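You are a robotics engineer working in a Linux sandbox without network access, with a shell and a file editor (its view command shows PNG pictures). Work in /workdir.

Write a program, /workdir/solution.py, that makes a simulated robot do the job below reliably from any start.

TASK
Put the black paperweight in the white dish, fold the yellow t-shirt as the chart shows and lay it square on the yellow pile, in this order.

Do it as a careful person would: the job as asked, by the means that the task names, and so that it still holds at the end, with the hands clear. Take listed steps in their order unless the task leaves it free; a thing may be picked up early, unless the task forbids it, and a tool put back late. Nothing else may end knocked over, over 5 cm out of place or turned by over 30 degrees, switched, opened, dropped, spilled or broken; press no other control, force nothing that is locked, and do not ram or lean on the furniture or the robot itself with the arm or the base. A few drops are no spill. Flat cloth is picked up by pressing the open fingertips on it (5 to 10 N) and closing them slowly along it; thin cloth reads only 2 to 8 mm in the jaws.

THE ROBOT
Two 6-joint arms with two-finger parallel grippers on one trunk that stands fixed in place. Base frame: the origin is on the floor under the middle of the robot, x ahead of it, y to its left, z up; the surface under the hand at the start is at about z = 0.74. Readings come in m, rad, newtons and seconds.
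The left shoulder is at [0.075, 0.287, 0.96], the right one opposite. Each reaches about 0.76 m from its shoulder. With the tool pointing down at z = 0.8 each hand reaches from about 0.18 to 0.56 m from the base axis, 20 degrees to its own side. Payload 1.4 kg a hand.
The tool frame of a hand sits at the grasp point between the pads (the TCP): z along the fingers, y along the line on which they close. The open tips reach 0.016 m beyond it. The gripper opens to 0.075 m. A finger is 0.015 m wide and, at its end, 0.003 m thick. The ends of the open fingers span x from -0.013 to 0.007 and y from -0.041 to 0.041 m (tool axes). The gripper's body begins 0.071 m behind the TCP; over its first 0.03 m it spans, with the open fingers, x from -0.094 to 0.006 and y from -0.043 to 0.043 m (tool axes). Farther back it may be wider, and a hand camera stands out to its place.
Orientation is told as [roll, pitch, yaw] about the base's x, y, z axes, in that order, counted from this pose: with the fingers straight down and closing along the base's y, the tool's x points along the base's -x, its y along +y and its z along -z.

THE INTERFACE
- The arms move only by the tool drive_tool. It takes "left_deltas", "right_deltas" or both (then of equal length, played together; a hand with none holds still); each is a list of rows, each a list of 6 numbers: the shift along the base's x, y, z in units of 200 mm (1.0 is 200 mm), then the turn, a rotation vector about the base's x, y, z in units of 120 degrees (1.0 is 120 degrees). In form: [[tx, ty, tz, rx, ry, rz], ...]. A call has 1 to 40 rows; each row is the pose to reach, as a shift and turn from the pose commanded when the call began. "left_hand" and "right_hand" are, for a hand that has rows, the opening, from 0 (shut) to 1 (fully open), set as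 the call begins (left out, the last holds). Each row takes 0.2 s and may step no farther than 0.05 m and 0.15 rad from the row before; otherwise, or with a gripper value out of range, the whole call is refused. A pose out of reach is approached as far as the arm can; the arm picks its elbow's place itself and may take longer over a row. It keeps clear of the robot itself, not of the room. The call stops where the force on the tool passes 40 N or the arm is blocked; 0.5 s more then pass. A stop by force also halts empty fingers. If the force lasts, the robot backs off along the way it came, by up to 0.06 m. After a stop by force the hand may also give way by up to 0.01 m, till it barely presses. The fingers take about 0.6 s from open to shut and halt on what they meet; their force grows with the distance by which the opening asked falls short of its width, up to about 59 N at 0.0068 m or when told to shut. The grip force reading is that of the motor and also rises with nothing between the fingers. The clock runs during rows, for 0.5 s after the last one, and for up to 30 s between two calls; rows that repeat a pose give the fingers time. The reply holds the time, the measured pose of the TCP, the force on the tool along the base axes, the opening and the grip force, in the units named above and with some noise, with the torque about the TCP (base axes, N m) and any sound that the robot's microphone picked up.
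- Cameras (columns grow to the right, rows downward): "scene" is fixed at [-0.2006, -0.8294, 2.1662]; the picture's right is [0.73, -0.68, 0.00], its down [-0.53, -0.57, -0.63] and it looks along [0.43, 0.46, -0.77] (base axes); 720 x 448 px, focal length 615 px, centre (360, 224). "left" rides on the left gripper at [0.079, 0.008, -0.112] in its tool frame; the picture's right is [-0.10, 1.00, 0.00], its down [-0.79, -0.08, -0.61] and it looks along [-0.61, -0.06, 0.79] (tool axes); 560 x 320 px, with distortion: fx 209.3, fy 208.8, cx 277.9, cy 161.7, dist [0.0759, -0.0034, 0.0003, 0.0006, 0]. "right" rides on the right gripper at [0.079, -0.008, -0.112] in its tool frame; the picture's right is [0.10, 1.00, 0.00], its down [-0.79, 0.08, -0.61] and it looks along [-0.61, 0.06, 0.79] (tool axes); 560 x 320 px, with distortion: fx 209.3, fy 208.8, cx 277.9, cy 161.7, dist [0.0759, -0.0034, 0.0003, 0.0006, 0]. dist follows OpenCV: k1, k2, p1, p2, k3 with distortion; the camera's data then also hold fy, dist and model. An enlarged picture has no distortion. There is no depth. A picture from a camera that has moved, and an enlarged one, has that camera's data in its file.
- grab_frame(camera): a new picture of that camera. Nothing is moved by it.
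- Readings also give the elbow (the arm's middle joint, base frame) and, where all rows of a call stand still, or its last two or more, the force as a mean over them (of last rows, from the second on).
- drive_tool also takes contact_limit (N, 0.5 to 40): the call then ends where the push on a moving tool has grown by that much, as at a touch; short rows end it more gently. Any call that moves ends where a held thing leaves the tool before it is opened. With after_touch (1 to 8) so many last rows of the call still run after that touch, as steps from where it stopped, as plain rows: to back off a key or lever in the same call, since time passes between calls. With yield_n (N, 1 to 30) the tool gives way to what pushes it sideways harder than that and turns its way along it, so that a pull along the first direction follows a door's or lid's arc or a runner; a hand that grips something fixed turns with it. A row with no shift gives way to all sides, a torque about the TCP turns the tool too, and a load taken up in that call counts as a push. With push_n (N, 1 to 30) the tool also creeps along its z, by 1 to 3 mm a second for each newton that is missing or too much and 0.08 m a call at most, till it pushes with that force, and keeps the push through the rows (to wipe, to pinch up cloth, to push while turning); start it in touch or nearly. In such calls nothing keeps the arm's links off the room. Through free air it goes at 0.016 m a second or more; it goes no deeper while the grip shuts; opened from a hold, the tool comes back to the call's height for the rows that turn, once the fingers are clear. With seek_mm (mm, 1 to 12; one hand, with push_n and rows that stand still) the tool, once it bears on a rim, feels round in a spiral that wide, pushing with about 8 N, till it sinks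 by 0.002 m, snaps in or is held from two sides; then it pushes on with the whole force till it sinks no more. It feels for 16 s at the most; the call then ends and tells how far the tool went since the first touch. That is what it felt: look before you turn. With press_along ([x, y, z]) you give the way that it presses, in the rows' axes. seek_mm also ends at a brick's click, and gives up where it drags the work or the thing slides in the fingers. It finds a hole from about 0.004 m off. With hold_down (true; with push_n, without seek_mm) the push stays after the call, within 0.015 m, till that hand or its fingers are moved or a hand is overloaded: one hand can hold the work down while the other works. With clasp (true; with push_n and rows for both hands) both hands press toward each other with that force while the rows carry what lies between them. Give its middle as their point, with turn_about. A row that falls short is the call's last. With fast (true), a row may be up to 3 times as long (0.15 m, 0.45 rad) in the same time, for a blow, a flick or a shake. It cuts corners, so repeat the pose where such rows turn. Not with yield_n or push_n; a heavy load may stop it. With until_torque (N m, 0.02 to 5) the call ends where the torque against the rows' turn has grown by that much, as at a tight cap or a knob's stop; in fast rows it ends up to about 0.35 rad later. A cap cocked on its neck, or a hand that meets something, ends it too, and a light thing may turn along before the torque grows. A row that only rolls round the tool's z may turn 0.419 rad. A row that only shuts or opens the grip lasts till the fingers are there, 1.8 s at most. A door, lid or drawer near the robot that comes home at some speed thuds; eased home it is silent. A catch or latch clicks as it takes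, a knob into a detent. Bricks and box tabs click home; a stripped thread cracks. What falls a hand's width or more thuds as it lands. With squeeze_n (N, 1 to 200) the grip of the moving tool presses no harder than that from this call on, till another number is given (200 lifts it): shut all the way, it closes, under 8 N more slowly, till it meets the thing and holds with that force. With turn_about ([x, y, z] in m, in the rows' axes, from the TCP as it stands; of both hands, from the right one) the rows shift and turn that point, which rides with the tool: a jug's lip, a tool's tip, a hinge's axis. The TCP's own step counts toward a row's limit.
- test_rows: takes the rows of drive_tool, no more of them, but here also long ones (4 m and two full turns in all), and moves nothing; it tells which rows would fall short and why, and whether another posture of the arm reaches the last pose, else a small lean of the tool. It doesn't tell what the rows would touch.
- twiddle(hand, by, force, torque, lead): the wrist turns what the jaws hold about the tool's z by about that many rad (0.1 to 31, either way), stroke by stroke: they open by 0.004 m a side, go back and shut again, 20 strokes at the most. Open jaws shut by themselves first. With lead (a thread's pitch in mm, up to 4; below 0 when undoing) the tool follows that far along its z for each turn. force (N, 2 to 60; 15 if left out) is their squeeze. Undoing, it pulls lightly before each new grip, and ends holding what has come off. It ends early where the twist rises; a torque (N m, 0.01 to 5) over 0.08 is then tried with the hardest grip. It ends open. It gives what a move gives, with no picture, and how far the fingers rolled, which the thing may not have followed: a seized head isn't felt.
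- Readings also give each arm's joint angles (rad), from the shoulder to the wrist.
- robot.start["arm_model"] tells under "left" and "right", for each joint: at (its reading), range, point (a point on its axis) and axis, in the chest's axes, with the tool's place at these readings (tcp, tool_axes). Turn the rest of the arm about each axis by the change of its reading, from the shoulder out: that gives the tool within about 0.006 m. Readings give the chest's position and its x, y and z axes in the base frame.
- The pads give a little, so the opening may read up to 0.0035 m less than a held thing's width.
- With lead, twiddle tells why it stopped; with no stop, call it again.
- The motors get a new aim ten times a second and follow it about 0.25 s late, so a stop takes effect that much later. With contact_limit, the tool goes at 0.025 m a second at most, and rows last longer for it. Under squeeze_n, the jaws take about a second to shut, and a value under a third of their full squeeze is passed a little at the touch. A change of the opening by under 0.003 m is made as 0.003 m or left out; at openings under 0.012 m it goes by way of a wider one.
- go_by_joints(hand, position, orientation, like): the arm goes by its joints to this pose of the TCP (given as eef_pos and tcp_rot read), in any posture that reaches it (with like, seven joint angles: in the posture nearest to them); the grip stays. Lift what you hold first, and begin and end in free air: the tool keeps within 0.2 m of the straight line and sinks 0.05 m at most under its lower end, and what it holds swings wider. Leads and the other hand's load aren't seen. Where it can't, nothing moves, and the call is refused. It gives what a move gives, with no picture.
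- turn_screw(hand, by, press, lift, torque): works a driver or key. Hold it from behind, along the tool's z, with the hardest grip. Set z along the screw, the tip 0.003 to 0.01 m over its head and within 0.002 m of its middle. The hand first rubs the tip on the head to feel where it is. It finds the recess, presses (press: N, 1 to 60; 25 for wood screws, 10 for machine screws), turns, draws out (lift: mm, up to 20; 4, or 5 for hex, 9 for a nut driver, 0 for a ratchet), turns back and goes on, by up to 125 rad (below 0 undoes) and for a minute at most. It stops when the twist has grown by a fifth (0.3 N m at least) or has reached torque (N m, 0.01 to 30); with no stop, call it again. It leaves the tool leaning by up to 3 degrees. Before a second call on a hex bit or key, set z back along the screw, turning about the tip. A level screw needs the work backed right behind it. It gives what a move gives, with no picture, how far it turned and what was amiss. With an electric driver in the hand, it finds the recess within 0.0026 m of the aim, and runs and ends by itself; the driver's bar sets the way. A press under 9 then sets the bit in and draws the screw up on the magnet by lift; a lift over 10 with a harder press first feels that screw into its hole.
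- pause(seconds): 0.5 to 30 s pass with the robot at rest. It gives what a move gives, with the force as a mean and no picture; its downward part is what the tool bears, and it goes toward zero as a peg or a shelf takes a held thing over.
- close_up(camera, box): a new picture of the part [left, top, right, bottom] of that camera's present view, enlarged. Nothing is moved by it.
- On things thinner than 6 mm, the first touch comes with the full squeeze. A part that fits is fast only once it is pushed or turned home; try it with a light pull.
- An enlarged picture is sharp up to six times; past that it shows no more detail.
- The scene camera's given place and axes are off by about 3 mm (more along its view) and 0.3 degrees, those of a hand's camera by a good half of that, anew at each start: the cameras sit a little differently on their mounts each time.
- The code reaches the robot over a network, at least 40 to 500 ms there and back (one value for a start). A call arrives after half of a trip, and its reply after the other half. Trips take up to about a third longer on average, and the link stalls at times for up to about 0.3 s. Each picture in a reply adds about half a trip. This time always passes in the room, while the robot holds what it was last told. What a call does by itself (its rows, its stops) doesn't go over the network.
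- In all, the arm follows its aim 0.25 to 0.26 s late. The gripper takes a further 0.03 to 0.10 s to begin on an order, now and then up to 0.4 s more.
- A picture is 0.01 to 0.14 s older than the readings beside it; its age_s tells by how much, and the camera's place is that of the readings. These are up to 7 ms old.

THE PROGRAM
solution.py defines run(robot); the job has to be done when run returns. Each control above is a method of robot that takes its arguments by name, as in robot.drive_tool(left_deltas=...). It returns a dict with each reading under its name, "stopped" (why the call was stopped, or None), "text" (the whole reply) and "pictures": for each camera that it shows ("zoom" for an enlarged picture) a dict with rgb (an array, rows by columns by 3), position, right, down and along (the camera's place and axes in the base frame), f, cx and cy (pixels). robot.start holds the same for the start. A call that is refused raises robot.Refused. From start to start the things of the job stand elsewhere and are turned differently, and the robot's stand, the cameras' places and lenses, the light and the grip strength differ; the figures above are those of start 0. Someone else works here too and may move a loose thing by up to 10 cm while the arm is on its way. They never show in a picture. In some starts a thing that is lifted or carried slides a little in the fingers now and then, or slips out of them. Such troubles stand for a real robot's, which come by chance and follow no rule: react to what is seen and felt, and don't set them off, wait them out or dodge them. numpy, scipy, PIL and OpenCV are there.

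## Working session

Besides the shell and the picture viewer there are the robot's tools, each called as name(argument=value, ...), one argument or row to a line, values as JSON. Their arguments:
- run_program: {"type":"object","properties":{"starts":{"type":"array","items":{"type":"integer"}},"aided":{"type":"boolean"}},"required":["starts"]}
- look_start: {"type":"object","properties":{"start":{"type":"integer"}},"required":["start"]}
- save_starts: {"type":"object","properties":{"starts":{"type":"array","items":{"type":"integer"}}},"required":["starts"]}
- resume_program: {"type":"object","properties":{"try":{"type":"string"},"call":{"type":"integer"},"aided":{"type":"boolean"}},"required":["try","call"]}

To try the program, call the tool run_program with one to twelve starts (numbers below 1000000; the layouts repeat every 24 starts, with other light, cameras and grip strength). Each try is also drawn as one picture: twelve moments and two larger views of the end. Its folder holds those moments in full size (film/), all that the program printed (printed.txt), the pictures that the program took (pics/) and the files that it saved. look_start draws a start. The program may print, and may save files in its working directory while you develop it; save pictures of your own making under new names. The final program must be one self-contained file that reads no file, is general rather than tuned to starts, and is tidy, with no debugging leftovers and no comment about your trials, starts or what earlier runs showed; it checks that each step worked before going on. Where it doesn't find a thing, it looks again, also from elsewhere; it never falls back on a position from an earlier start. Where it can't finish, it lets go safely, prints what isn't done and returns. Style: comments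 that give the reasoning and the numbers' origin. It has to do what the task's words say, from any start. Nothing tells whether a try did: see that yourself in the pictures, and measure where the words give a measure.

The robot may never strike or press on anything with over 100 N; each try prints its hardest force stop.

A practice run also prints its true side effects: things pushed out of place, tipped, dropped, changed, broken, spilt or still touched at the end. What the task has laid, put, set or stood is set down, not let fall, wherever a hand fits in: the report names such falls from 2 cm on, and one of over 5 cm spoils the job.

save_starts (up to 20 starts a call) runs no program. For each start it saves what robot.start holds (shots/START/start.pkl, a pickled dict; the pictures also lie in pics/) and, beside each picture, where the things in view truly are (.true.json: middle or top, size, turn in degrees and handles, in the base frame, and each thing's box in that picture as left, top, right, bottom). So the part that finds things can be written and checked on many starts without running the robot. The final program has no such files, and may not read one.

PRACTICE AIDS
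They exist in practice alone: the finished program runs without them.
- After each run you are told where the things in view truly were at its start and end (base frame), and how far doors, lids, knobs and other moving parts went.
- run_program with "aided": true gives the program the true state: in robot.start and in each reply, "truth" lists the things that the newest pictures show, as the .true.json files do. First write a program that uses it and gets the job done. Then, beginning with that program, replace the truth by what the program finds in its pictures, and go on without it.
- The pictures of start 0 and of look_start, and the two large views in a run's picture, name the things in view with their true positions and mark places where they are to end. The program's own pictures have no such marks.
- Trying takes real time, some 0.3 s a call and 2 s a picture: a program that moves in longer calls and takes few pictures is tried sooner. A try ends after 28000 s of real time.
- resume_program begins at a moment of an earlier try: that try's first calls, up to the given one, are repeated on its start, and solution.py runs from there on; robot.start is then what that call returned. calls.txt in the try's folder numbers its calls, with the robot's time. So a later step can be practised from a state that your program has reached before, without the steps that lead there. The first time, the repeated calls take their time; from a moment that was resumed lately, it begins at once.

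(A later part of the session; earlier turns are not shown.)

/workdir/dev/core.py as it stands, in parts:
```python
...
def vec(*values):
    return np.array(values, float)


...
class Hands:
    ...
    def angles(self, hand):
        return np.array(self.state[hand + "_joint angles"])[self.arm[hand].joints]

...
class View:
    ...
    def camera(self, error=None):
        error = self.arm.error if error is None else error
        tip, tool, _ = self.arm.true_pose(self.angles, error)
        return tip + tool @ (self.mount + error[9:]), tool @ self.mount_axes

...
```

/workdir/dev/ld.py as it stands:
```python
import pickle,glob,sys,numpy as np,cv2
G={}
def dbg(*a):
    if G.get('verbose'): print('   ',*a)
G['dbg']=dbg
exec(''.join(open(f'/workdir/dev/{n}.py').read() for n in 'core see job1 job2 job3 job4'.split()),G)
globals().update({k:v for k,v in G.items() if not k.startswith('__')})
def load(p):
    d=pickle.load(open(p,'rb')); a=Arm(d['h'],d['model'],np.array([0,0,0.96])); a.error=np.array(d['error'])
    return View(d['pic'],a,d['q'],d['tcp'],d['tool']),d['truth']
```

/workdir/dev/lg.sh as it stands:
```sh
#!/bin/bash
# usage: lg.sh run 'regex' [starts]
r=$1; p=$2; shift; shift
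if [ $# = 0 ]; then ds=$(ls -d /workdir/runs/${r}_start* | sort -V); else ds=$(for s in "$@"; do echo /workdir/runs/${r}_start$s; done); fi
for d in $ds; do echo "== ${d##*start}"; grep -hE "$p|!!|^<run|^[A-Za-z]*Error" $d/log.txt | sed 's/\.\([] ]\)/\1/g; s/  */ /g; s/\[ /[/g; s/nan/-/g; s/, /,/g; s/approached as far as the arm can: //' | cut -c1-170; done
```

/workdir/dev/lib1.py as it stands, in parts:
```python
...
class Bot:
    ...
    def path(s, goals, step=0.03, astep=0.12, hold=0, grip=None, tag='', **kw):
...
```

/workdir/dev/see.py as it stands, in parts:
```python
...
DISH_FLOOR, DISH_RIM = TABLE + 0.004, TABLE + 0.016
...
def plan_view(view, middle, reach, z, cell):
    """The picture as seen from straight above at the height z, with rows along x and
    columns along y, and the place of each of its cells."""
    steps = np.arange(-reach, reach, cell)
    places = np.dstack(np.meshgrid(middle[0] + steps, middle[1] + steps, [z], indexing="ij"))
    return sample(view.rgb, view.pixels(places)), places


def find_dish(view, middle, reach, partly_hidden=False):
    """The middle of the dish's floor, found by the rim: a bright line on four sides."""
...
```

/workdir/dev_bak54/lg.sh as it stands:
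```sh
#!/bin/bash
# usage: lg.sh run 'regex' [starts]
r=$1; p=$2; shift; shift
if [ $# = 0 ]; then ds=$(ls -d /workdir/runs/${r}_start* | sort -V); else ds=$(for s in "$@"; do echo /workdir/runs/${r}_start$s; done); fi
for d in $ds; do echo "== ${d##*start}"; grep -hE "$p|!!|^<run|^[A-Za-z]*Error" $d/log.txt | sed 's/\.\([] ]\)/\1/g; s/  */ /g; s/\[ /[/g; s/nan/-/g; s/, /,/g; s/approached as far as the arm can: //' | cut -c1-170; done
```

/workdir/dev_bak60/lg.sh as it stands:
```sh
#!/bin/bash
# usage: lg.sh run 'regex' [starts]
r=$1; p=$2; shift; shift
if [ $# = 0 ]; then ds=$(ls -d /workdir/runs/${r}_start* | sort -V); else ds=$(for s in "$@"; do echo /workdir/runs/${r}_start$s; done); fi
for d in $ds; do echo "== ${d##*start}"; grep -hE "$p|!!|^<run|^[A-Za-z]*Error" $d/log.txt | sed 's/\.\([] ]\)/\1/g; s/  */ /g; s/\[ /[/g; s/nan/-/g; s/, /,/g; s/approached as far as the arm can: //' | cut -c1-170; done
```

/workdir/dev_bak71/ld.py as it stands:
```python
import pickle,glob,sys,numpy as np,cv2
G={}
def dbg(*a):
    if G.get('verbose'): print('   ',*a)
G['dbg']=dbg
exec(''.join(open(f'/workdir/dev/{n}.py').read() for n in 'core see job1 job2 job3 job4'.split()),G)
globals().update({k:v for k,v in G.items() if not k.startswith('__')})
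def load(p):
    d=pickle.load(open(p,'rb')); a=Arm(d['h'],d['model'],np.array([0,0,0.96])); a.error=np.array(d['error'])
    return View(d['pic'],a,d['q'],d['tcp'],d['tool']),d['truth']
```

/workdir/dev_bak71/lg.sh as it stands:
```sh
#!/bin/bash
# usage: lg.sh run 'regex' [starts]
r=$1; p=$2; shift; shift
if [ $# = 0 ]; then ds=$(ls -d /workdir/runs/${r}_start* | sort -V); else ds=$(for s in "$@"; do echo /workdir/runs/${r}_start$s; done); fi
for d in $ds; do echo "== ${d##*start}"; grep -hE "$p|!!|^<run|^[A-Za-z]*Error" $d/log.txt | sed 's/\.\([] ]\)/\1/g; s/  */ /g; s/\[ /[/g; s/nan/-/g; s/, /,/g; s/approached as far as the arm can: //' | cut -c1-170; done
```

run_program(
  starts=[36,37,39,40,120,121,122,123,124,125,126,127],
  aided=true,
)

```text
start 36: the program ran to its end; ended at 307 s after 152 calls; force stops 0; side effects: none; picture: runs/072_start36/film.png
truly, at the start (base frame, m): black paperweight middle [0.385, -0.256, 0.794], turned -91.0 degrees; tee dish top [0.634, -0.233, 0.744], turned -73.0 degrees; yellow t-shirt middle [0.489, 0.135, 0.742], its own corners (two of the hem, then the upper outer ends) [[0.255, -0.028, 0.742], [0.26, 0.304, 0.742], [0.608, 0.385, 0.743], [0.6, -0.119, 0.743]], the middle of its top edge [0.692, 0.132, 0.742], 100% lying open; folded yellow t-shirt middle [0.403, -0.26, 0.771], turned -90.0 degrees; folded yellow t-shirt middle [0.402, -0.257, 0.75], turned -92.0 degrees; white dish middle [0.634, -0.233, 0.748], turned -73.0 degrees
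truly, at the end (base frame, m): black paperweight middle [0.633, -0.233, 0.756], turned -91.0 degrees; tee dish top [0.634, -0.233, 0.744], turned -73.0 degrees; yellow t-shirt middle [0.394, -0.261, 0.794], its own corners (two of the hem, then the upper outer ends) [[0.488, -0.177, 0.786], [0.468, -0.324, 0.787], [0.446, -0.206, 0.793], [0.448, -0.296, 0.796]], the middle of its top edge [0.511, -0.263, 0.783], 29% lying open; folded yellow t-shirt middle [0.403, -0.26, 0.771], turned -90.0 degrees; folded yellow t-shirt middle [0.402, -0.257, 0.75], turned -92.0 degrees; blank panel middle [0.56, 0.64, 0.818], turned -90.0 degrees; white dish middle [0.634, -0.233, 0.748], turned -73.0 degrees
The paperweight is in the dish, and the shirt lies folded on the pile.

start 37: the program ran to its end; ended at 295 s after 158 calls; force stops 0; side effects: none; picture: runs/072_start37/film.png
truly, at the start (base frame, m): black paperweight middle [0.396, -0.258, 0.794], turned -85.0 degrees; tee dish top [0.655, -0.275, 0.744], turned -100.0 degrees; yellow t-shirt middle [0.502, 0.149, 0.742], its own corners (two of the hem, then the upper outer ends) [[0.273, -0.021, 0.742], [0.268, 0.312, 0.742], [0.613, 0.403, 0.743], [0.621, -0.102, 0.743]], the middle of its top edge [0.705, 0.152, 0.742], 100% lying open; folded yellow t-shirt middle [0.414, -0.26, 0.771], turned -84.0 degrees; folded yellow t-shirt middle [0.415, -0.253, 0.75], turned -86.0 degrees; white dish middle [0.655, -0.275, 0.748], turned -100.0 degrees
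truly, at the end (base frame, m): black paperweight middle [0.653, -0.273, 0.756], turned -90.0 degrees; tee dish top [0.655, -0.275, 0.744], turned -100.0 degrees; yellow t-shirt middle [0.394, -0.256, 0.796], its own corners (two of the hem, then the upper outer ends) [[0.462, -0.216, 0.79], [0.483, -0.288, 0.787], [0.432, -0.186, 0.801], [0.438, -0.257, 0.792]], the middle of its top edge [0.51, -0.231, 0.783], 27% lying open; folded yellow t-shirt middle [0.414, -0.26, 0.771], turned -84.0 degrees; folded yellow t-shirt middle [0.415, -0.253, 0.75], turned -86.0 degrees; white dish middle [0.655, -0.275, 0.748], turned -100.0 degrees; tote lid middle [0.545, -0.725, 0.886], turned 180.0 degrees
The paperweight is in the dish, and the shirt lies folded on the pile.

start 39: the program ran to its end; ended at 331 s after 163 calls; force stops 0; side effects: none; picture: runs/072_start39/film.png
truly, at the start (base frame, m): black paperweight middle [0.395, -0.28, 0.794], turned -94.0 degrees; tee dish top [0.62, -0.242, 0.744], turned -101.0 degrees; yellow t-shirt middle [0.526, 0.14, 0.742], its own corners (two of the hem, then the upper outer ends) [[0.295, -0.027, 0.742], [0.295, 0.306, 0.742], [0.641, 0.392, 0.743], [0.641, -0.113, 0.743]], the middle of its top edge [0.729, 0.14, 0.742], 100% lying open; tote lid middle [0.545, -0.725, 0.886], turned 180.0 degrees; folded yellow t-shirt middle [0.413, -0.284, 0.771], turned -93.0 degrees; folded yellow t-shirt middle [0.411, -0.283, 0.75], turned -95.0 degrees; storage tote middle [0.545, -0.725, 0.737], turned 180.0 degrees
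truly, at the end (base frame, m): black paperweight middle [0.617, -0.244, 0.756], turned -91.0 degrees; tee dish top [0.62, -0.241, 0.744], turned -101.0 degrees; yellow t-shirt middle [0.406, -0.281, 0.795], its own corners (two of the hem, then the upper outer ends) [[0.503, -0.227, 0.783], [0.495, -0.333, 0.783], [0.453, -0.227, 0.802], [0.453, -0.311, 0.797]], the middle of its top edge [0.517, -0.285, 0.783], 26% lying open; folded yellow t-shirt middle [0.412, -0.284, 0.771], turned -92.0 degrees; folded yellow t-shirt middle [0.41, -0.283, 0.75], turned -95.0 degrees; cup divider middle [0.359, 0.58, 0.778], turned -90.0 degrees; cup divider middle [0.399, 0.58, 0.778], turned -90.0 degrees; cup divider middle [0.439, 0.58, 0.778], turned -90.0 degrees; divider block middle [0.4, 0.58, 0.75], turned -90.0 degrees; white dish middle [0.62, -0.241, 0.748], turned -101.0 degrees; split cup middle [0.4, 0.695, 0.764], turned -98.0 degrees; blank panel middle [0.56, 0.64, 0.818], turned -90.0 degrees; panel rest middle [0.56, 0.64, 0.757], turned -90.0 degrees; tote lid middle [0.545, -0.725, 0.886], turned 180.0 degrees
The paperweight is in the dish, and the shirt lies folded on the pile.

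start 40: the program ran to its end; ended at 309 s after 158 calls; force stops 0; side effects: none; picture: runs/072_start40/film.png
truly, at the start (base frame, m): black paperweight middle [0.29, -0.317, 0.794], turned -86.0 degrees; tee dish top [0.525, -0.327, 0.744], turned -87.0 degrees; yellow t-shirt middle [0.404, 0.103, 0.742], its own corners (two of the hem, then the upper outer ends) [[0.172, -0.063, 0.742], [0.173, 0.27, 0.742], [0.52, 0.355, 0.743], [0.518, -0.15, 0.743]], the middle of its top edge [0.607, 0.102, 0.742], 100% lying open; folded yellow t-shirt middle [0.308, -0.319, 0.771], turned -85.0 degrees; folded yellow t-shirt middle [0.308, -0.313, 0.75], turned -87.0 degrees; white dish middle [0.525, -0.327, 0.748], turned -87.0 degrees; folding chart middle [0.705, -0.289, 0.873], turned -89.0 degrees
truly, at the end (base frame, m): black paperweight middle [0.528, -0.331, 0.756], turned -84.0 degrees; tee dish top [0.525, -0.327, 0.744], turned -87.0 degrees; yellow t-shirt middle [0.291, -0.325, 0.797], its own corners (two of the hem, then the upper outer ends) [[0.375, -0.272, 0.786], [0.361, -0.379, 0.787], [0.331, -0.263, 0.799], [0.341, -0.343, 0.796]], the middle of its top edge [0.402, -0.319, 0.783], 26% lying open; folded yellow t-shirt middle [0.308, -0.319, 0.771], turned -85.0 degrees; folded yellow t-shirt middle [0.308, -0.313, 0.75], turned -87.0 degrees; cup divider middle [0.339, 0.53, 0.778], turned -90.0 degrees; divider block middle [0.3, 0.53, 0.75], turned -90.0 degrees; white dish middle [0.525, -0.327, 0.748], turned -87.0 degrees; blank panel middle [0.46, 0.59, 0.818], turned -90.0 degrees; split cup middle [0.3, 0.645, 0.764], turned -98.0 degrees; panel rest middle [0.46, 0.59, 0.757], turned -90.0 degrees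; folding chart middle [0.705, -0.289, 0.873], turned -89.0 degrees; tote lid middle [0.445, -0.775, 0.886], turned 180.0 degrees
The paperweight is in the dish, and the shirt lies folded on the pile.

start 120: the program ran to its end; ended at 419 s after 183 calls; force stops 0; side effects: none; picture: runs/072_start120/film.png
truly, at the start (base frame, m): black paperweight middle [0.394, -0.251, 0.794], turned -94.0 degrees; tee dish top [0.63, -0.291, 0.744], turned -110.0 degrees; yellow t-shirt middle [0.498, 0.137, 0.742], its own corners (two of the hem, then the upper outer ends) [[0.277, -0.042, 0.742], [0.257, 0.29, 0.742], [0.598, 0.396, 0.743], [0.627, -0.108, 0.743]], the middle of its top edge [0.701, 0.149, 0.742], 100% lying open; folded yellow t-shirt middle [0.411, -0.255, 0.771], turned -92.0 degrees; folded yellow t-shirt middle [0.41, -0.254, 0.75], turned -95.0 degrees; white dish middle [0.63, -0.291, 0.748], turned -110.0 degrees
truly, at the end (base frame, m): black paperweight middle [0.634, -0.293, 0.756], turned -100.0 degrees; tee dish top [0.63, -0.291, 0.744], turned -110.0 degrees; yellow t-shirt middle [0.409, -0.25, 0.795], its own corners (two of the hem, then the upper outer ends) [[0.506, -0.226, 0.791], [0.487, -0.323, 0.783], [0.465, -0.192, 0.803], [0.47, -0.263, 0.791]], the middle of its top edge [0.525, -0.243, 0.787], 27% lying open; folded yellow t-shirt middle [0.411, -0.255, 0.771], turned -92.0 degrees; folded yellow t-shirt middle [0.41, -0.254, 0.75], turned -95.0 degrees; white dish middle [0.63, -0.291, 0.748], turned -110.0 degrees; tote lid middle [0.545, -0.725, 0.886], turned 180.0 degrees
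The paperweight is in the dish, and the shirt lies folded on the pile.

start 121: the program ran to its end; ended at 401 s after 171 calls; force stops 0; side effects: none; picture: runs/072_start121/film.png
truly, at the start (base frame, m): black paperweight middle [0.3, -0.251, 0.794], turned -91.0 degrees; tee dish top [0.535, -0.192, 0.744], turned -72.0 degrees; yellow t-shirt middle [0.426, 0.14, 0.742], its own corners (two of the hem, then the upper outer ends) [[0.195, -0.027, 0.742], [0.195, 0.306, 0.742], [0.541, 0.392, 0.743], [0.541, -0.113, 0.743]], the middle of its top edge [0.629, 0.14, 0.742], 100% lying open; folded yellow t-shirt middle [0.318, -0.255, 0.771], turned -90.0 degrees; folded yellow t-shirt middle [0.316, -0.252, 0.75], turned -92.0 degrees; white dish middle [0.535, -0.192, 0.748], turned -72.0 degrees
truly, at the end (base frame, m): black paperweight middle [0.531, -0.2, 0.756], turned -89.0 degrees; tee dish top [0.535, -0.192, 0.744], turned -72.0 degrees; yellow t-shirt middle [0.302, -0.252, 0.795], its own corners (two of the hem, then the upper outer ends) [[0.377, -0.213, 0.791], [0.381, -0.328, 0.791], [0.344, -0.19, 0.798], [0.344, -0.298, 0.796]], the middle of its top edge [0.418, -0.247, 0.783], 26% lying open; folded yellow t-shirt middle [0.318, -0.255, 0.771], turned -90.0 degrees; folded yellow t-shirt middle [0.316, -0.252, 0.75], turned -92.0 degrees; cup divider middle [0.299, 0.58, 0.778], turned -90.0 degrees; cup divider middle [0.259, 0.58, 0.778], turned -90.0 degrees; divider block middle [0.3, 0.58, 0.75], turned -90.0 degrees; blank panel middle [0.46, 0.64, 0.818], turned -90.0 degrees; white dish middle [0.535, -0.192, 0.748], turned -72.0 degrees; split cup middle [0.3, 0.695, 0.764], turned -98.0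 degrees; tote lid middle [0.445, -0.725, 0.886], turned 180.0 degrees
The paperweight is in the dish, and the shirt lies folded on the pile.

start 122: the program ran to its end; ended at 379 s after 160 calls; force stops 1, the hardest at 40 N; side effects: none; picture: runs/072_start122/film.png
truly, at the start (base frame, m): black paperweight middle [0.296, -0.272, 0.794], turned -87.0 degrees; tee dish top [0.536, -0.19, 0.744], turned -103.0 degrees; yellow t-shirt middle [0.41, 0.156, 0.742], its own corners (two of the hem, then the upper outer ends) [[0.175, -0.005, 0.742], [0.183, 0.328, 0.742], [0.531, 0.405, 0.743], [0.519, -0.099, 0.743]], the middle of its top edge [0.613, 0.151, 0.742], 100% lying open; folded yellow t-shirt middle [0.314, -0.274, 0.771], turned -86.0 degrees; folded yellow t-shirt middle [0.315, -0.269, 0.75], turned -89.0 degrees; white dish middle [0.536, -0.19, 0.748], turned -103.0 degrees; folding chart middle [0.718, -0.233, 0.873], turned -87.0 degrees
truly, at the end (base frame, m): black paperweight middle [0.536, -0.189, 0.756], turned -81.0 degrees; yellow t-shirt middle [0.3, -0.277, 0.796], its own corners (two of the hem, then the upper outer ends) [[0.368, -0.239, 0.79], [0.385, -0.331, 0.783], [0.344, -0.223, 0.806], [0.365, -0.306, 0.793]], the middle of its top edge [0.418, -0.275, 0.783], 28% lying open; folded yellow t-shirt middle [0.314, -0.274, 0.771], turned -86.0 degrees; folded yellow t-shirt middle [0.315, -0.269, 0.75], turned -89.0 degrees; blank panel middle [0.46, 0.64, 0.818], turned -90.0 degrees; white dish middle [0.536, -0.19, 0.748], turned -103.0 degrees; panel rest middle [0.46, 0.64, 0.757], turned -90.0 degrees; tote lid middle [0.445, -0.725, 0.886], turned 180.0 degrees
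The paperweight is in the dish, and the shirt lies folded on the pile.

start 123: the program ran to its end; ended at 297 s after 152 calls; force stops 0; side effects: none; picture: runs/072_start123/film.png
truly, at the start (base frame, m): black paperweight middle [0.343, -0.277, 0.794], turned -95.0 degrees; tee dish top [0.623, -0.18, 0.744], turned -86.0 degrees; yellow t-shirt middle [0.441, 0.171, 0.742], its own corners (two of the hem, then the upper outer ends) [[0.206, 0.01, 0.742], [0.214, 0.342, 0.742], [0.562, 0.42, 0.743], [0.55, -0.084, 0.743]], the middle of its top edge [0.644, 0.166, 0.742], 100% lying open; folded yellow t-shirt middle [0.36, -0.282, 0.771], turned -94.0 degrees; folded yellow t-shirt middle [0.359, -0.282, 0.75], turned -96.0 degrees; white dish middle [0.623, -0.18, 0.748], turned -86.0 degrees
truly, at the end (base frame, m): black paperweight middle [0.627, -0.18, 0.756], turned -87.0 degrees; tee dish top [0.623, -0.18, 0.744], turned -86.0 degrees; yellow t-shirt middle [0.352, -0.278, 0.795], its own corners (two of the hem, then the upper outer ends) [[0.44, -0.228, 0.791], [0.422, -0.354, 0.785], [0.401, -0.214, 0.799], [0.399, -0.331, 0.799]], the middle of its top edge [0.469, -0.284, 0.784], 27% lying open; folded yellow t-shirt middle [0.36, -0.282, 0.771], turned -94.0 degrees; folded yellow t-shirt middle [0.359, -0.282, 0.75], turned -96.0 degrees; cup divider middle [0.309, 0.58, 0.778], turned -90.0 degrees; cup divider middle [0.349, 0.58, 0.778], turned -90.0 degrees; cup divider middle [0.389, 0.58, 0.778], turned -90.0 degrees; divider block middle [0.35, 0.58, 0.75], turned -90.0 degrees; split cup middle [0.35, 0.695, 0.764], turned -98.0 degrees; panel rest middle [0.51, 0.64, 0.757], turned -90.0 degrees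; white dish middle [0.623, -0.18, 0.748], turned -86.0 degrees; tote lid middle [0.495, -0.725, 0.886], turned 180.0 degrees
The paperweight is in the dish, and the shirt lies folded on the pile.

start 124: the program ran to its end; ended at 367 s after 156 calls; force stops 0; side effects: none; picture: runs/072_start124/film.png
truly, at the start (base frame, m): black paperweight middle [0.335, -0.295, 0.794], turned -90.0 degrees; tee dish top [0.564, -0.333, 0.744], turned -71.0 degrees; yellow t-shirt middle [0.447, 0.089, 0.742], its own corners (two of the hem, then the upper outer ends) [[0.217, -0.08, 0.742], [0.214, 0.253, 0.742], [0.56, 0.342, 0.743], [0.564, -0.163, 0.743]], the middle of its top edge [0.65, 0.091, 0.742], 100% lying open; folded yellow t-shirt middle [0.353, -0.298, 0.771], turned -89.0 degrees; folded yellow t-shirt middle [0.352, -0.295, 0.75], turned -91.0 degrees; white dish middle [0.564, -0.333, 0.748], turned -71.0 degrees
truly, at the end (base frame, m): black paperweight middle [0.569, -0.334, 0.756], turned -94.0 degrees; tee dish top [0.564, -0.333, 0.744], turned -71.0 degrees; yellow t-shirt middle [0.341, -0.299, 0.798], its own corners (two of the hem, then the upper outer ends) [[0.427, -0.26, 0.786], [0.412, -0.344, 0.796], [0.381, -0.236, 0.801], [0.387, -0.331, 0.802]], the middle of its top edge [0.454, -0.292, 0.783], 25% lying open; folded yellow t-shirt middle [0.353, -0.298, 0.771], turned -89.0 degrees; folded yellow t-shirt middle [0.352, -0.295, 0.75], turned -91.0 degrees; cup divider middle [0.309, 0.53, 0.778], turned -90.0 degrees; cup divider middle [0.349, 0.53, 0.778], turned -90.0 degrees; cup divider middle [0.389, 0.53, 0.778], turned -90.0 degrees; divider block middle [0.35, 0.53, 0.75], turned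 -90.0 degrees; blank panel middle [0.51, 0.59, 0.818], turned -90.0 degrees; white dish middle [0.564, -0.333, 0.748], turned -71.0 degrees; split cup middle [0.35, 0.645, 0.764], turned -98.0 degrees; panel rest middle [0.51, 0.59, 0.757], turned -90.0 degrees
The paperweight is in the dish, and the shirt lies folded on the pile.

start 125: the program ran to its end; ended at 315 s after 163 calls; force stops 0; side effects: none; picture: runs/072_start125/film.png
truly, at the start (base frame, m): black paperweight middle [0.389, -0.257, 0.794], turned -89.0 degrees; tee dish top [0.652, -0.187, 0.744], turned -100.0 degrees; yellow t-shirt middle [0.512, 0.146, 0.742], its own corners (two of the hem, then the upper outer ends) [[0.28, -0.02, 0.742], [0.281, 0.313, 0.742], [0.628, 0.398, 0.743], [0.626, -0.107, 0.743]], the middle of its top edge [0.715, 0.145, 0.742], 100% lying open; folded yellow t-shirt middle [0.407, -0.259, 0.771], turned -88.0 degrees; folded yellow t-shirt middle [0.405, -0.255, 0.75], turned -90.0 degrees
truly, at the end (base frame, m): black paperweight middle [0.659, -0.187, 0.756], turned -88.0 degrees; tee dish top [0.652, -0.187, 0.744], turned -100.0 degrees; yellow t-shirt middle [0.394, -0.263, 0.797], its own corners (two of the hem, then the upper outer ends) [[0.485, -0.219, 0.793], [0.455, -0.302, 0.787], [0.462, -0.217, 0.793], [0.453, -0.281, 0.799]], the middle of its top edge [0.508, -0.248, 0.783], 27% lying open; folded yellow t-shirt middle [0.407, -0.259, 0.771], turned -88.0 degrees; folded yellow t-shirt middle [0.405, -0.255, 0.75], turned -90.0 degrees; cup divider middle [0.359, 0.58, 0.778], turned -90.0 degrees; cup divider middle [0.399, 0.58, 0.778], turned -90.0 degrees; cup divider middle [0.439, 0.58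, 0.778], turned -90.0 degrees; divider block middle [0.4, 0.58, 0.75], turned -90.0 degrees; split cup middle [0.4, 0.695, 0.764], turned -98.0 degrees; blank panel middle [0.56, 0.64, 0.818], turned -90.0 degrees; panel rest middle [0.56, 0.64, 0.757], turned -90.0 degrees; tote lid middle [0.545, -0.725, 0.886], turned 180.0 degrees; white dish middle [0.652, -0.187, 0.748], turned -100.0 degrees
The paperweight is in the dish, and the shirt lies folded on the pile.

start 126: the program ran to its end; ended at 335 s after 151 calls; force stops 0; side effects: none; picture: runs/072_start126/film.png
truly, at the start (base frame, m): black paperweight middle [0.339, -0.265, 0.794], turned -93.0 degrees; tee dish top [0.595, -0.228, 0.744], turned -75.0 degrees; yellow t-shirt middle [0.451, 0.155, 0.742], its own corners (two of the hem, then the upper outer ends) [[0.226, -0.019, 0.742], [0.214, 0.313, 0.742], [0.557, 0.411, 0.743], [0.575, -0.093, 0.743]], the middle of its top edge [0.654, 0.162, 0.742], 100% lying open; folded yellow t-shirt middle [0.357, -0.269, 0.771], turned -92.0 degrees; folded yellow t-shirt middle [0.355, -0.268, 0.75], turned -94.0 degrees; white dish middle [0.595, -0.228, 0.748], turned -75.0 degrees
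truly, at the end (base frame, m): black paperweight middle [0.597, -0.227, 0.756], turned -92.0 degrees; tee dish top [0.595, -0.228, 0.744], turned -75.0 degrees; yellow t-shirt middle [0.344, -0.273, 0.798], its own corners (two of the hem, then the upper outer ends) [[0.425, -0.231, 0.791], [0.4, -0.318, 0.794], [0.389, -0.214, 0.795], [0.389, -0.339, 0.816]], the middle of its top edge [0.462, -0.289, 0.783], 26% lying open; folded yellow t-shirt middle [0.357, -0.269, 0.771], turned -92.0 degrees; folded yellow t-shirt middle [0.355, -0.268, 0.75], turned -94.0 degrees; cup divider middle [0.309, 0.58, 0.778], turned -90.0 degrees; cup divider middle [0.349, 0.58, 0.778], turned -90.0 degrees; cup divider middle [0.389, 0.58, 0.778], turned -90.0 degrees; divider block middle [0.35, 0.58, 0.75], turned -90.0 degrees; blank panel middle [0.51, 0.64, 0.818], turned -90.0 degrees; white dish middle [0.595, -0.228, 0.748], turned -75.0 degrees; panel rest middle [0.51, 0.64, 0.757], turned -90.0 degrees; tote lid middle [0.495, -0.725, 0.886], turned 180.0 degrees
The paperweight is in the dish, and the shirt lies folded on the pile.

start 127: the program ran to its end; ended at 373 s after 170 calls; force stops 0; side effects: none; picture: runs/072_start127/film.png
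truly, at the start (base frame, m): black paperweight middle [0.301, -0.292, 0.794], turned -91.0 degrees; tee dish top [0.532, -0.391, 0.744], turned -77.0 degrees; yellow t-shirt middle [0.406, 0.029, 0.742], its own corners (two of the hem, then the upper outer ends) [[0.179, -0.143, 0.742], [0.17, 0.189, 0.742], [0.514, 0.284, 0.743], [0.527, -0.22, 0.743]], the middle of its top edge [0.609, 0.034, 0.742], 100% lying open; folded yellow t-shirt middle [0.319, -0.296, 0.771], turned -90.0 degrees; folded yellow t-shirt middle [0.317, -0.293, 0.75], turned -93.0 degrees; white dish middle [0.532, -0.391, 0.748], turned -77.0 degrees
truly, at the end (base frame, m): black paperweight middle [0.537, -0.394, 0.756], turned -109.0 degrees; tee dish top [0.532, -0.391, 0.744], turned -77.0 degrees; yellow t-shirt middle [0.306, -0.293, 0.795], its own corners (two of the hem, then the upper outer ends) [[0.391, -0.238, 0.783], [0.389, -0.35, 0.786], [0.353, -0.233, 0.803], [0.359, -0.344, 0.799]], the middle of its top edge [0.423, -0.287, 0.783], 28% lying open; folded yellow t-shirt middle [0.319, -0.296, 0.771], turned -90.0 degrees; cup divider middle [0.299, 0.48, 0.778], turned -90.0 degrees; cup divider middle [0.259, 0.48, 0.778], turned -90.0 degrees; cup divider middle [0.339, 0.48, 0.778], turned -90.0 degrees; folded yellow t-shirt middle [0.317, -0.293, 0.75], turned -93.0 degrees; divider block middle [0.3, 0.48, 0.75], turned -90.0 degrees; blank panel middle [0.46, 0.54, 0.818], turned -90.0 degrees; split cup middle [0.3, 0.595, 0.764], turned -98.0 degrees; panel rest middle [0.46, 0.54, 0.757], turned -90.0 degrees; white dish middle [0.532, -0.391, 0.748], turned -77.0 degrees
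The paperweight is in the dish, and the shirt lies folded on the pile.
```

```bash
cd /workdir; dev/lg.sh 072 'VERDICT (laid|end)|right edge|put |CRASH' | cut -c1-150; python3 dev/fin.py 072; cp /tmp/sheet.png /tmp/s072.png
```

```text
== 36
[31] put t=52 w=73 r [0.643 -0.233 0.749] e=[-7 1 -2] 2d F=[0 1 5] o=44.5
 right edge [91 90 90 89 87 86 86 86] 0
VERDICT laid corners [[-108,-87],[101,-93],[97,97],[-102,86]] neck [109 -3] own [[85,83],[64,-71],[43,54],[45,-36]] top 32
VERDICT end corners [[-108,-87],[99,-91],[97,97],[-102,86]] neck [108 -3] own [[85,83],[65,-64],[43,54],[45,-36]] top 35
== 37
[31] put t=48 w=83 r [0.655 -0.275 0.751] e=[-7 0 0] 1d F=[0 1 5] o=44.4
 right edge [82 83 84 84 83 83 85 84] 0
VERDICT laid corners [[-106,-76],[100,-66],[83,100],[-126,82]] neck [93 21] own [[50,40],[63,-36],[24,73],[23,4]] top 38
VERDICT end corners [[-105,-77],[101,-72],[85,99],[-119,80]] neck [99 19] own [[52,39],[66,-35],[26,72],[24,0]] top 33
== 39
[31] put t=52 w=90 r [0.623 -0.242 0.746] e=[-7 -1 -5] 1d F=[2 0 7] o=44.5
 right edge [86 85 87 87 86 86 87 89] 0
VERDICT laid corners [[-101,-74],[97,-82],[95,99],[-103,85]] neck [99 9] own [[88,60],[82,-45],[35,63],[39,-21]] top 35
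VERDICT end corners [[-101,-76],[97,-89],[98,93],[-99,85]] neck [105 3] own [[89,60],[85,-46],[39,58],[42,-26]] top 34
== 40
[31] put t=47 w=88 r [0.532 -0.335 0.753] e=[-2 -1 2] 0d F=[4 -2 8] o=44.1
 right edge [81 80 79 79 82 85 91 98] 0
VERDICT laid corners [[-108,-85],[92,-90],[89,93],[-111,73]] neck [95 -9] own [[71,41],[48,-68],[28,54],[31,-28]] top 37
VERDICT end corners [[-108,-85],[93,-86],[89,93],[-111,73]] neck [94 -8] own [[71,41],[48,-64],[28,54],[31,-27]] top 37
== 120
[31] put t=60 w=79 r [0.635 -0.297 0.75 ] e=[-4 2 -1] 1d F=[2 1 7] o=44.2
 right edge [84 84 84 84 83 82 81 81] 0
VERDICT laid corners [[-96,-73],[108,-72],[95,113],[-104,88]] neck [110 27] own [[93,46],[78,-63],[48,73],[57,-1]] top 34
VERDICT end corners [[-99,-76],[110,-75],[104,91],[-101,88]] neck [114 16] own [[94,32],[78,-65],[52,65],[59,-6]] top 35
== 121
[31] put t=61 w=82 r [0.539 -0.19 0.748] e=[-4 -1 -3] 1d F=[-1 -1 5] o=44.2
[49] put t=96 w=135 r [0.534 -0.202 0.749] e=[-4 1 -2] 1d F=[4 1 5] o=44.0
 right edge [88 84 85 84 84 84 84 83] 0
VERDICT laid corners [[-109,-73],[93,-79],[91,92],[-110,85]] neck [96 10] own [[58,43],[62,-73],[25,66],[25,-42]] top 39
VERDICT end corners [[-109,-74],[95,-80],[94,89],[-106,87]] neck [100 8] own [[59,42],[63,-73],[26,65],[26,-43]] top 39
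== 122
[31] put t=61 w=101 r [0.541 -0.191 0.748] e=[-5 -1 -3] 1d F=[1 0 5] o=44.5
 right edge [84 84 82 82 83 85 87 90] 0
 !![102] STOP stopped in row 1 (left hand): the force on the tool passed its limit at 40 N (the readings are from after the stop); the commanded pose 
VERDICT laid corners [[-106,-85],[96,-101],[97,89],[-116,72]] neck [104 -11] own [[56,31],[62,-71],[33,48],[48,-36]] top 33
VERDICT end corners [[-106,-86],[100,-95],[98,90],[-115,72]] neck [104 -8] own [[56,31],[67,-62],[33,49],[49,-35]] top 33
== 123
[31] put t=48 w=71 r [0.631 -0.183 0.751] e=[-7 -2 0] 1d F=[2 1 7] o=44.3
 right edge [82 82 82 81 82 83 85 84] 0
VERDICT laid corners [[-105,-74],[98,-80],[100,99],[-106,83]] neck [106 9] own [[76,60],[66,-68],[35,73],[44,-41]] top 34
VERDICT end corners [[-107,-75],[97,-83],[102,95],[-105,82]] neck [109 6] own [[76,59],[67,-67],[36,71],[42,-46]] top 32
== 124
[31] put t=58 w=95 r [0.575 -0.34 0.752] e=[-2 4 1] 1d F=[-1 0 5] o=44.5
 right edge [86 83 83 82 81 81 83 86] 0
 !![92] STOP stopped in row 1 (right hand): the held thing left the tool; the commanded pose is now the measured one
 !![92] stopped in row 1 (right hand): the held thing left the tool; the commanded pose is now the measured one
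VERDICT laid corners [[-105,-80],[102,-77],[91,93],[-107,78]] neck [101 4] own [[75,37],[58,-47],[29,62],[33,-34]] top 41
VERDICT end corners [[-105,-80],[102,-77],[91,93],[-107,78]] neck [101 4] own [[75,37],[58,-47],[29,62],[33,-34]] top 41
== 125
[31] put t=48 w=70 r [0.656 -0.184 0.752] e=[-5 -3 1] 1d F=[-2 -2 4] o=43.9
 right edge [88 88 88 86 84 83 83 85] 0
VERDICT laid corners [[-102,-87],[97,-90],[85,107],[-113,74]] neck [101 9] own [[79,42],[46,-45],[57,42],[46,-23]] top 39
VERDICT end corners [[-102,-87],[97,-91],[92,94],[-112,74]] neck [101 7] own [[79,37],[46,-45],[56,40],[45,-24]] top 39
== 126
[31] put t=56 w=78 r [0.601 -0.228 0.751] e=[-4 -1 0] 1d F=[0 0 6] o=44.1
 right edge [81 81 82 81 81 82 85 87] 0
VERDICT laid corners [[-107,-77],[93,-97],[108,75],[-106,84]] neck [106 -16] own [[67,40],[45,-47],[30,56],[34,-69]] top 40
VERDICT end corners [[-107,-77],[93,-97],[108,75],[-106,84]] neck [106 -16] own [[67,40],[45,-47],[30,56],[34,-69]] top 40
== 127
[33] put t=58 w=97 r [0.539 -0.393 0.754] e=[-3 0 3] 0d F=[-2 0 7] o=43.8
 right edge [89 - 82 79 79 82 87 95] 0
VERDICT laid corners [[-108,-75],[97,-77],[90,103],[-112,84]] neck [101 14] own [[70,59],[70,-54],[32,66],[40,-42]] top 34
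VERDICT end corners [[-109,-76],[96,-82],[93,99],[-109,83]] neck [104 9] own [[72,58],[70,-54],[34,63],[40,-48]] top 33
```

View /tmp/s072.png

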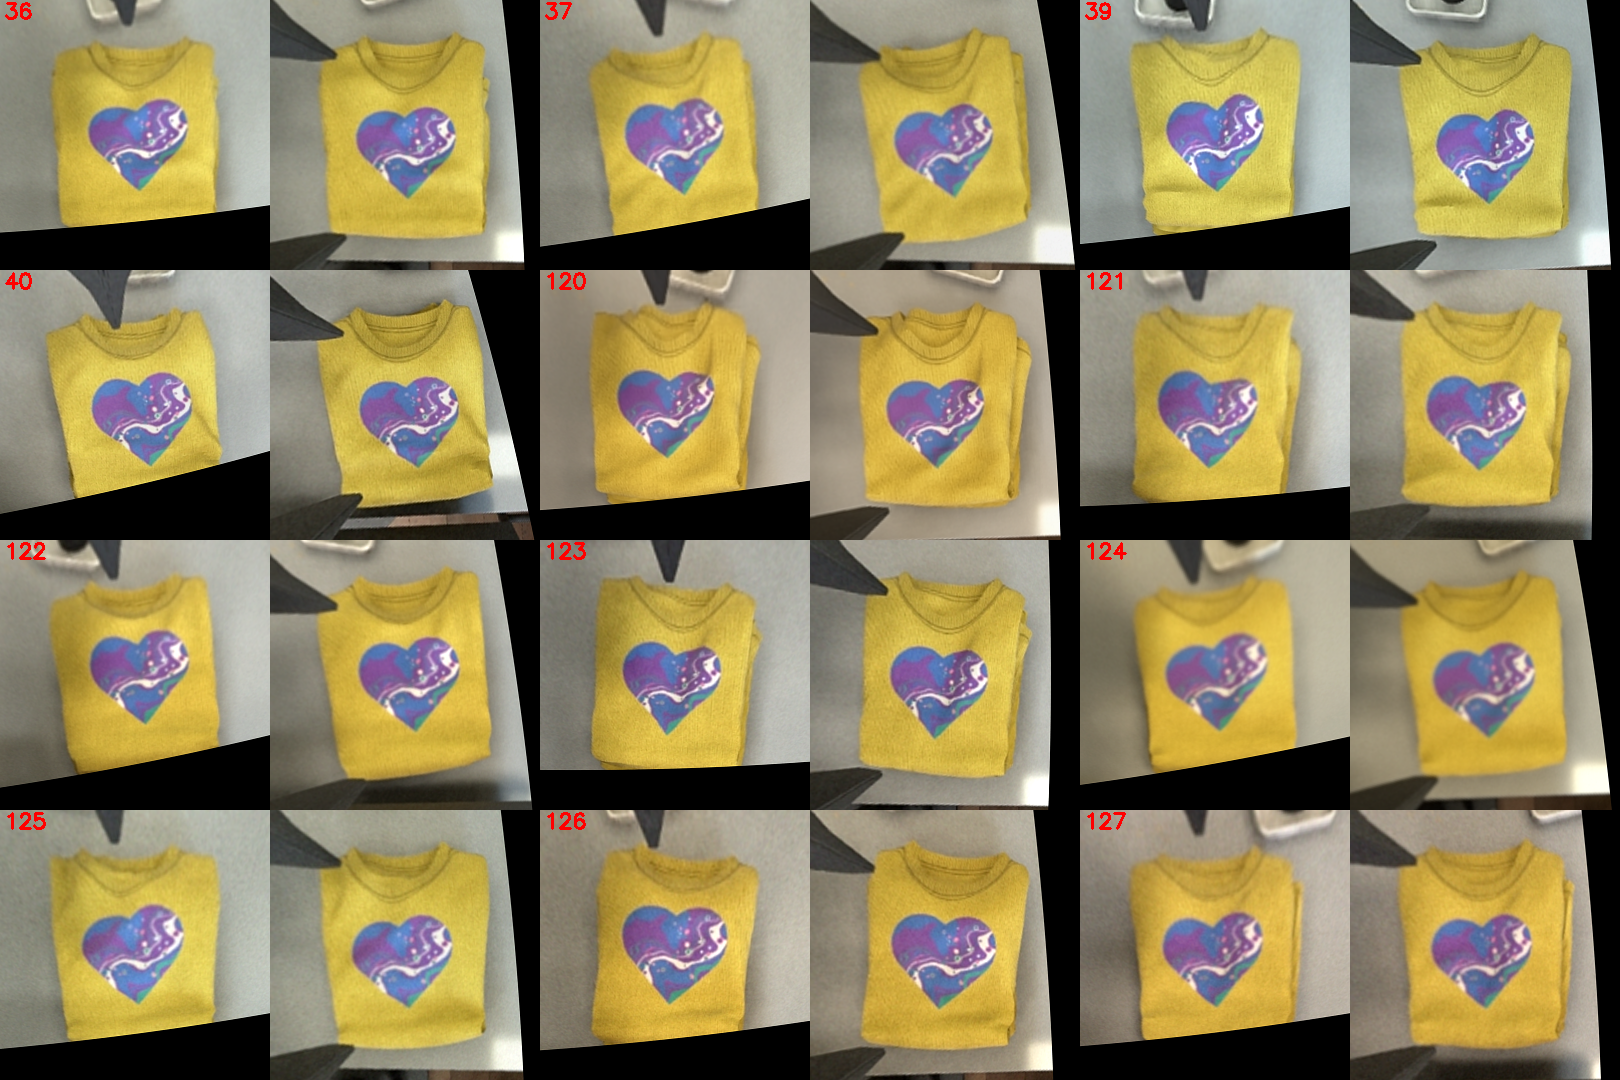

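```bash
cd /workdir; echo 121; sed -n 8,30p runs/072_start121/log.txt | cut -c1-170; echo 122; grep -B6 -A8 '!!\[102' runs/072_start122/log.txt | cut -c1-230; echo 124; grep -B5 -A6 '!!\[92\] STOP' runs/072_start124/log.txt | cut -c1-230
```

```text
121
    T [ 0.3   -0.251  0.794] [ 0.535 -0.192  0.748] [ 0.318 -0.255  0.771]
[25] grip   t=51 w=64 r [ 0.304 -0.253  0.786] e=[-4  0 -3] 1d F=[1 0 2] o=44.2
[27] carry  t=56 w=73 r [ 0.54  -0.193  0.789] e=[ 0 -2 -2] 0d F=[-5 -2 -1] o=44.2
    dish [ 0.536 -0.192  0.744] 0.053
[31] put    t=61 w=82 r [ 0.539 -0.19   0.748] e=[-4 -1 -3] 1d F=[-1 -1  5] o=44.2
    T [ 0.534 -0.191  0.756] [ 0.535 -0.192  0.748] [ 0.318 -0.255  0.771]
    dish [ 0.528 -0.204  0.744] 0.062
    weight [ 0.537 -0.189  0.744] 0.0028
    pile [ 0.324 -0.258] -1.0 0.75
    weight None 0.012
    weight [ 0.536 -0.19   0.744] 0.0033
    T [ 0.534 -0.191  0.756] [ 0.535 -0.192  0.748] [ 0.318 -0.255  0.771]
[43] grip   t=86 w=116 r [ 0.536 -0.19   0.749] e=[-3  0 -2] 1d F=[-5 -2  2] o=44.0
[45] carry  t=90 w=123 r [ 0.53  -0.202  0.781] e=[ -4   1 -10] 1d F=[ 6  3 -1] o=44.0
    dish [ 0.536 -0.196  0.744] 0.046
[49] put    t=96 w=135 r [ 0.534 -0.202  0.749] e=[-4  1 -2] 1d F=[4 1 5] o=44.0
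    T [ 0.531 -0.2    0.756] [ 0.535 -0.192  0.748] [ 0.318 -0.255  0.771]
    dish [ 0.536 -0.194  0.744] 0.1
    weight [ 0.534 -0.199  0.744] 0.002
    pile [ 0.324 -0.259] -1.0 0.76
    T [ 0.531 -0.2    0.756] [ 0.535 -0.192  0.748] [ 0.318 -0.255  0.771]
MARK pile call 56
MARK shirt call 56
122
MARK strip call 95
    hem left -0.004 0.076
    hem right 0.001 0.066
[99] low    t=216 w=1066 l [0.257 0.217 0.772] e=[-5  1 -4] 1d F=[-1  1  1] o=33.0 | r [0.258 0.096 0.772] e=[-3 -3 -3] 1d F=[0 0 1] o=33.0
    roll [8.0, -8.0]
[101] press  t=219 w=1104 l [0.264 0.218 0.749] e=[-4  2  1] 1d F=[-3  2 22] o=32.8 | r [0.261 0.099 0.751] e=[-3 -3  3] 1d F=[-1 -1 12] o=32.8
   !![102] STOP stopped in row 1 (left hand): the force on the tool passed its limit at 40 N (the readings are from after the stop); the commanded pose is now the measured one
[103] pinch  t=223 w=1155 l [0.28  0.215 0.749] e=[-4 -1  2] 1d F=[-3  1 19] o=4.2 | r [0.271 0.105 0.751] e=[-8  4  3] 1d F=[-3 -3 11] o=3.4
    lead 0.0026 neck 0.0071
[104] hem    t=226 w=1199 l [0.256 0.222 0.932] e=[-6  1  0] 1d F=[ 0  0 -1] o=4.2 | r [0.263 0.099 0.927] e=[ 5 -2 -1] 1d F=[ 0 -1 -2] o=3.4
[105] hem    t=229 w=1243 l [0.434 0.211 0.874] e=[-9  2 -8] 2d F=[-3  0  0] o=4.2 | r [0.433 0.087 0.878] e=[ 1 -3 -1] 1d F=[-4 -4 -1] o=3.4
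    collar [438.  19.] 1.1 0.97
[108] hem    t=233 w=1292 l [0.496 0.217 0.821] e=[-12  -1  -5] 2d F=[-4  0  1] o=4.2 | r [0.493 0.095 0.819] e=[-3 -3 -4] 1d F=[0 1 0] o=3.4
    collar [435.   8.] 1.1 1.0
[111] hem    t=236 w=1350 l [0.527 0.215 0.772] e=[-13  -1  -5] 2d F=[-5 -1  0] o=4.2 | r [0.522 0.096 0.774] e=[-5 -1 -2] 1d F=[-3 -2  1] o=3.4
124
    hem left 0.0 0.076
    hem right -0.005 0.064
[89] low    t=197 w=981 l [0.25  0.137 0.773] e=[-3  4 -2] 1d F=[0 1 1] o=31.8 | r [0.245 0.011 0.772] e=[-1 -4 -3] 1d F=[ 0 -1  1] o=31.7
    roll [8.0, -8.0]
[91] press  t=201 w=1013 l [0.256 0.131 0.749] e=[-1  3  1] 1d F=[-2  2 14] o=31.8 | r [0.245 0.014 0.747] e=[-1 -5 -1] 1d F=[ 0 -2 12] o=31.7
   !![92] STOP stopped in row 1 (right hand): the held thing left the tool; the commanded pose is now the measured one
   !![92] stopped in row 1 (right hand): the held thing left the tool; the commanded pose is now the measured one
[93] pinch  t=205 w=1073 l [0.274 0.126 0.749] e=[ 1 -2  1] 0d F=[-4  1 14] o=5.1 | r [0.251 0.016 0.745] e=[-11  -3  -2] 1d F=[-4  0 12] o=3.0
    lead -0.0026 neck -0.0004
[94] hem    t=208 w=1113 l [0.265 0.133 0.928] e=[2 2 0] 1d F=[ 0  0 -2] o=4.6 | r [0.26  0.011 0.934] e=[3 0 2] 1d F=[ 0  1 -2] o=3.0
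[95] hem    t=211 w=1151 l [0.436 0.128 0.873] e=[-2  1 -5] 1d F=[-3  1  0] o=4.6 | r [0.438 0.007 0.878] e=[-1  0 -4] 1d F=[-5 -3 -1] o=3.0
    collar [441.  -3.] -0.2 1.0
```

```bash
cd /workdir; ls runs/072_start121/*.pkl | head -22 | tail -14; cat > /tmp/d1.py <<'EOF'
import sys; sys.path.insert(0,'/workdir/dev')
from ld import *
G['verbose']=1
ims=[]
for n in (17,28,35,53):
    v,t=load(f'/workdir/runs/072_start121/{n:03d}_right.pkl')
    near=vec(0.536,-0.192,0.744)
    print(n, v.camera()[0].round(3), v.angles.round(2))
    find_dish(v,near,0.13)
    im,pl=plan_view(v,near,0.12,DISH_RIM,0.001)
    ims.append(np.clip(im,0,255).astype(np.uint8)[::-1,::-1])
cv2.imwrite('/tmp/d121.png',cv2.resize(np.hstack(ims),None,fx=1.5,fy=1.5)[...,::-1])
EOF
python3 /tmp/d1.py
```

```text
runs/072_start121/015_right.pkl
runs/072_start121/017_right.pkl
runs/072_start121/019_right.pkl
runs/072_start121/021_right.pkl
runs/072_start121/028_right.pkl
runs/072_start121/035_right.pkl
runs/072_start121/037_right.pkl
runs/072_start121/039_right.pkl
runs/072_start121/046_right.pkl
runs/072_start121/053_right.pkl
runs/072_start121/055_right.pkl
runs/072_start121/058_left.pkl
runs/072_start121/061_left.pkl
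runs/072_start121/069_right.pkl
17 [ 0.437 -0.227  0.971] [0.22 0.91 0.92 1.15 1.57 0.05]
    dish [ 0.534 -0.192  0.744] 0.089
28 [ 0.447 -0.223  0.906] [0.23 1.01 0.99 0.98 1.57 0.04]
    dish [ 0.51  -0.202  0.744] 0.043
35 [ 0.44  -0.222  0.972] [0.23 0.92 0.9  1.15 1.57 0.05]
    dish [ 0.538 -0.192  0.744] 0.062
53 [ 0.431 -0.23   0.975] [0.21 0.86 1.   1.12 1.57 0.05]
    dish [ 0.536 -0.194  0.744] 0.1
```

View /tmp/d121.png

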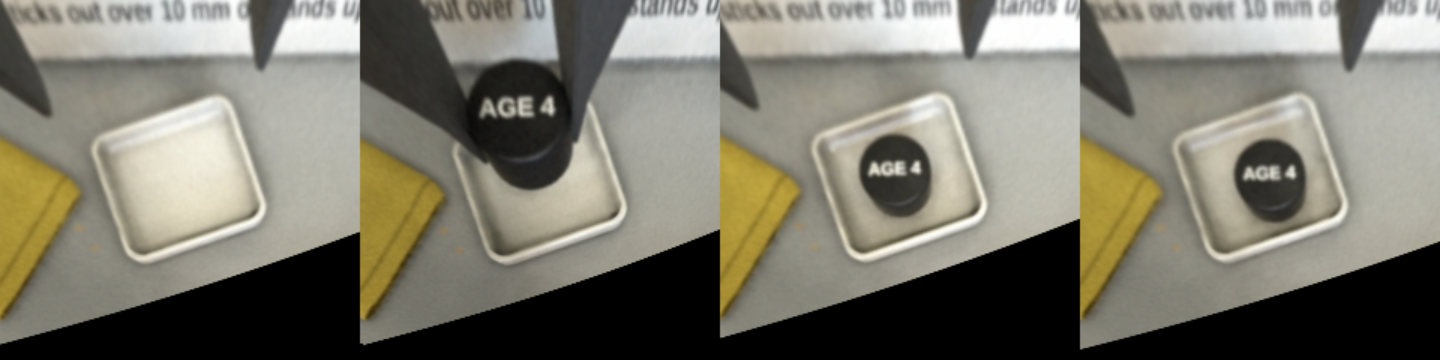

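```bash
cd /workdir; cat > /tmp/d7.py <<'EOF'
import sys; sys.path.insert(0,'/workdir/dev')
from ld import *
v,t=load('/workdir/runs/072_start121/035_right.pkl')
near=vec(0.536,-0.192,0.744)
im,pl=plan_view(v,near,0.2,DISH_RIM,0.002)
c=np.float32(im.min(2)<0.65*im.max(2)); print(cv2.blur(c,(51,51))[100,100], im[100,100], im[105,100])
cell=0.002
white=np.log(im.min(2)+5); lines=np.minimum(cv2.morphologyEx(white,cv2.MORPH_TOPHAT,np.ones((9,9))),0.15)
v2,t=load('/workdir/runs/072_start121/053_right.pkl'); im2,_=plan_view(v2,near,0.2,DISH_RIM,0.002)
white=np.log(im2.min(2)+5); lines2=np.minimum(cv2.morphologyEx(white,cv2.MORPH_TOPHAT,np.ones((9,9))),0.15)
cv2.imwrite('/tmp/d121b.png',cv2.resize(np.hstack([lines/0.15*255,c*255,lines2/0.15*255]).astype(np.uint8)[::-1],None,fx=2.5,fy=2.5,interpolation=0))
EOF
python3 /tmp/d7.py
```

```text
0.0 [52.79603  51.908394 46.083317] [203.12851 202.00226 190.24556]
```

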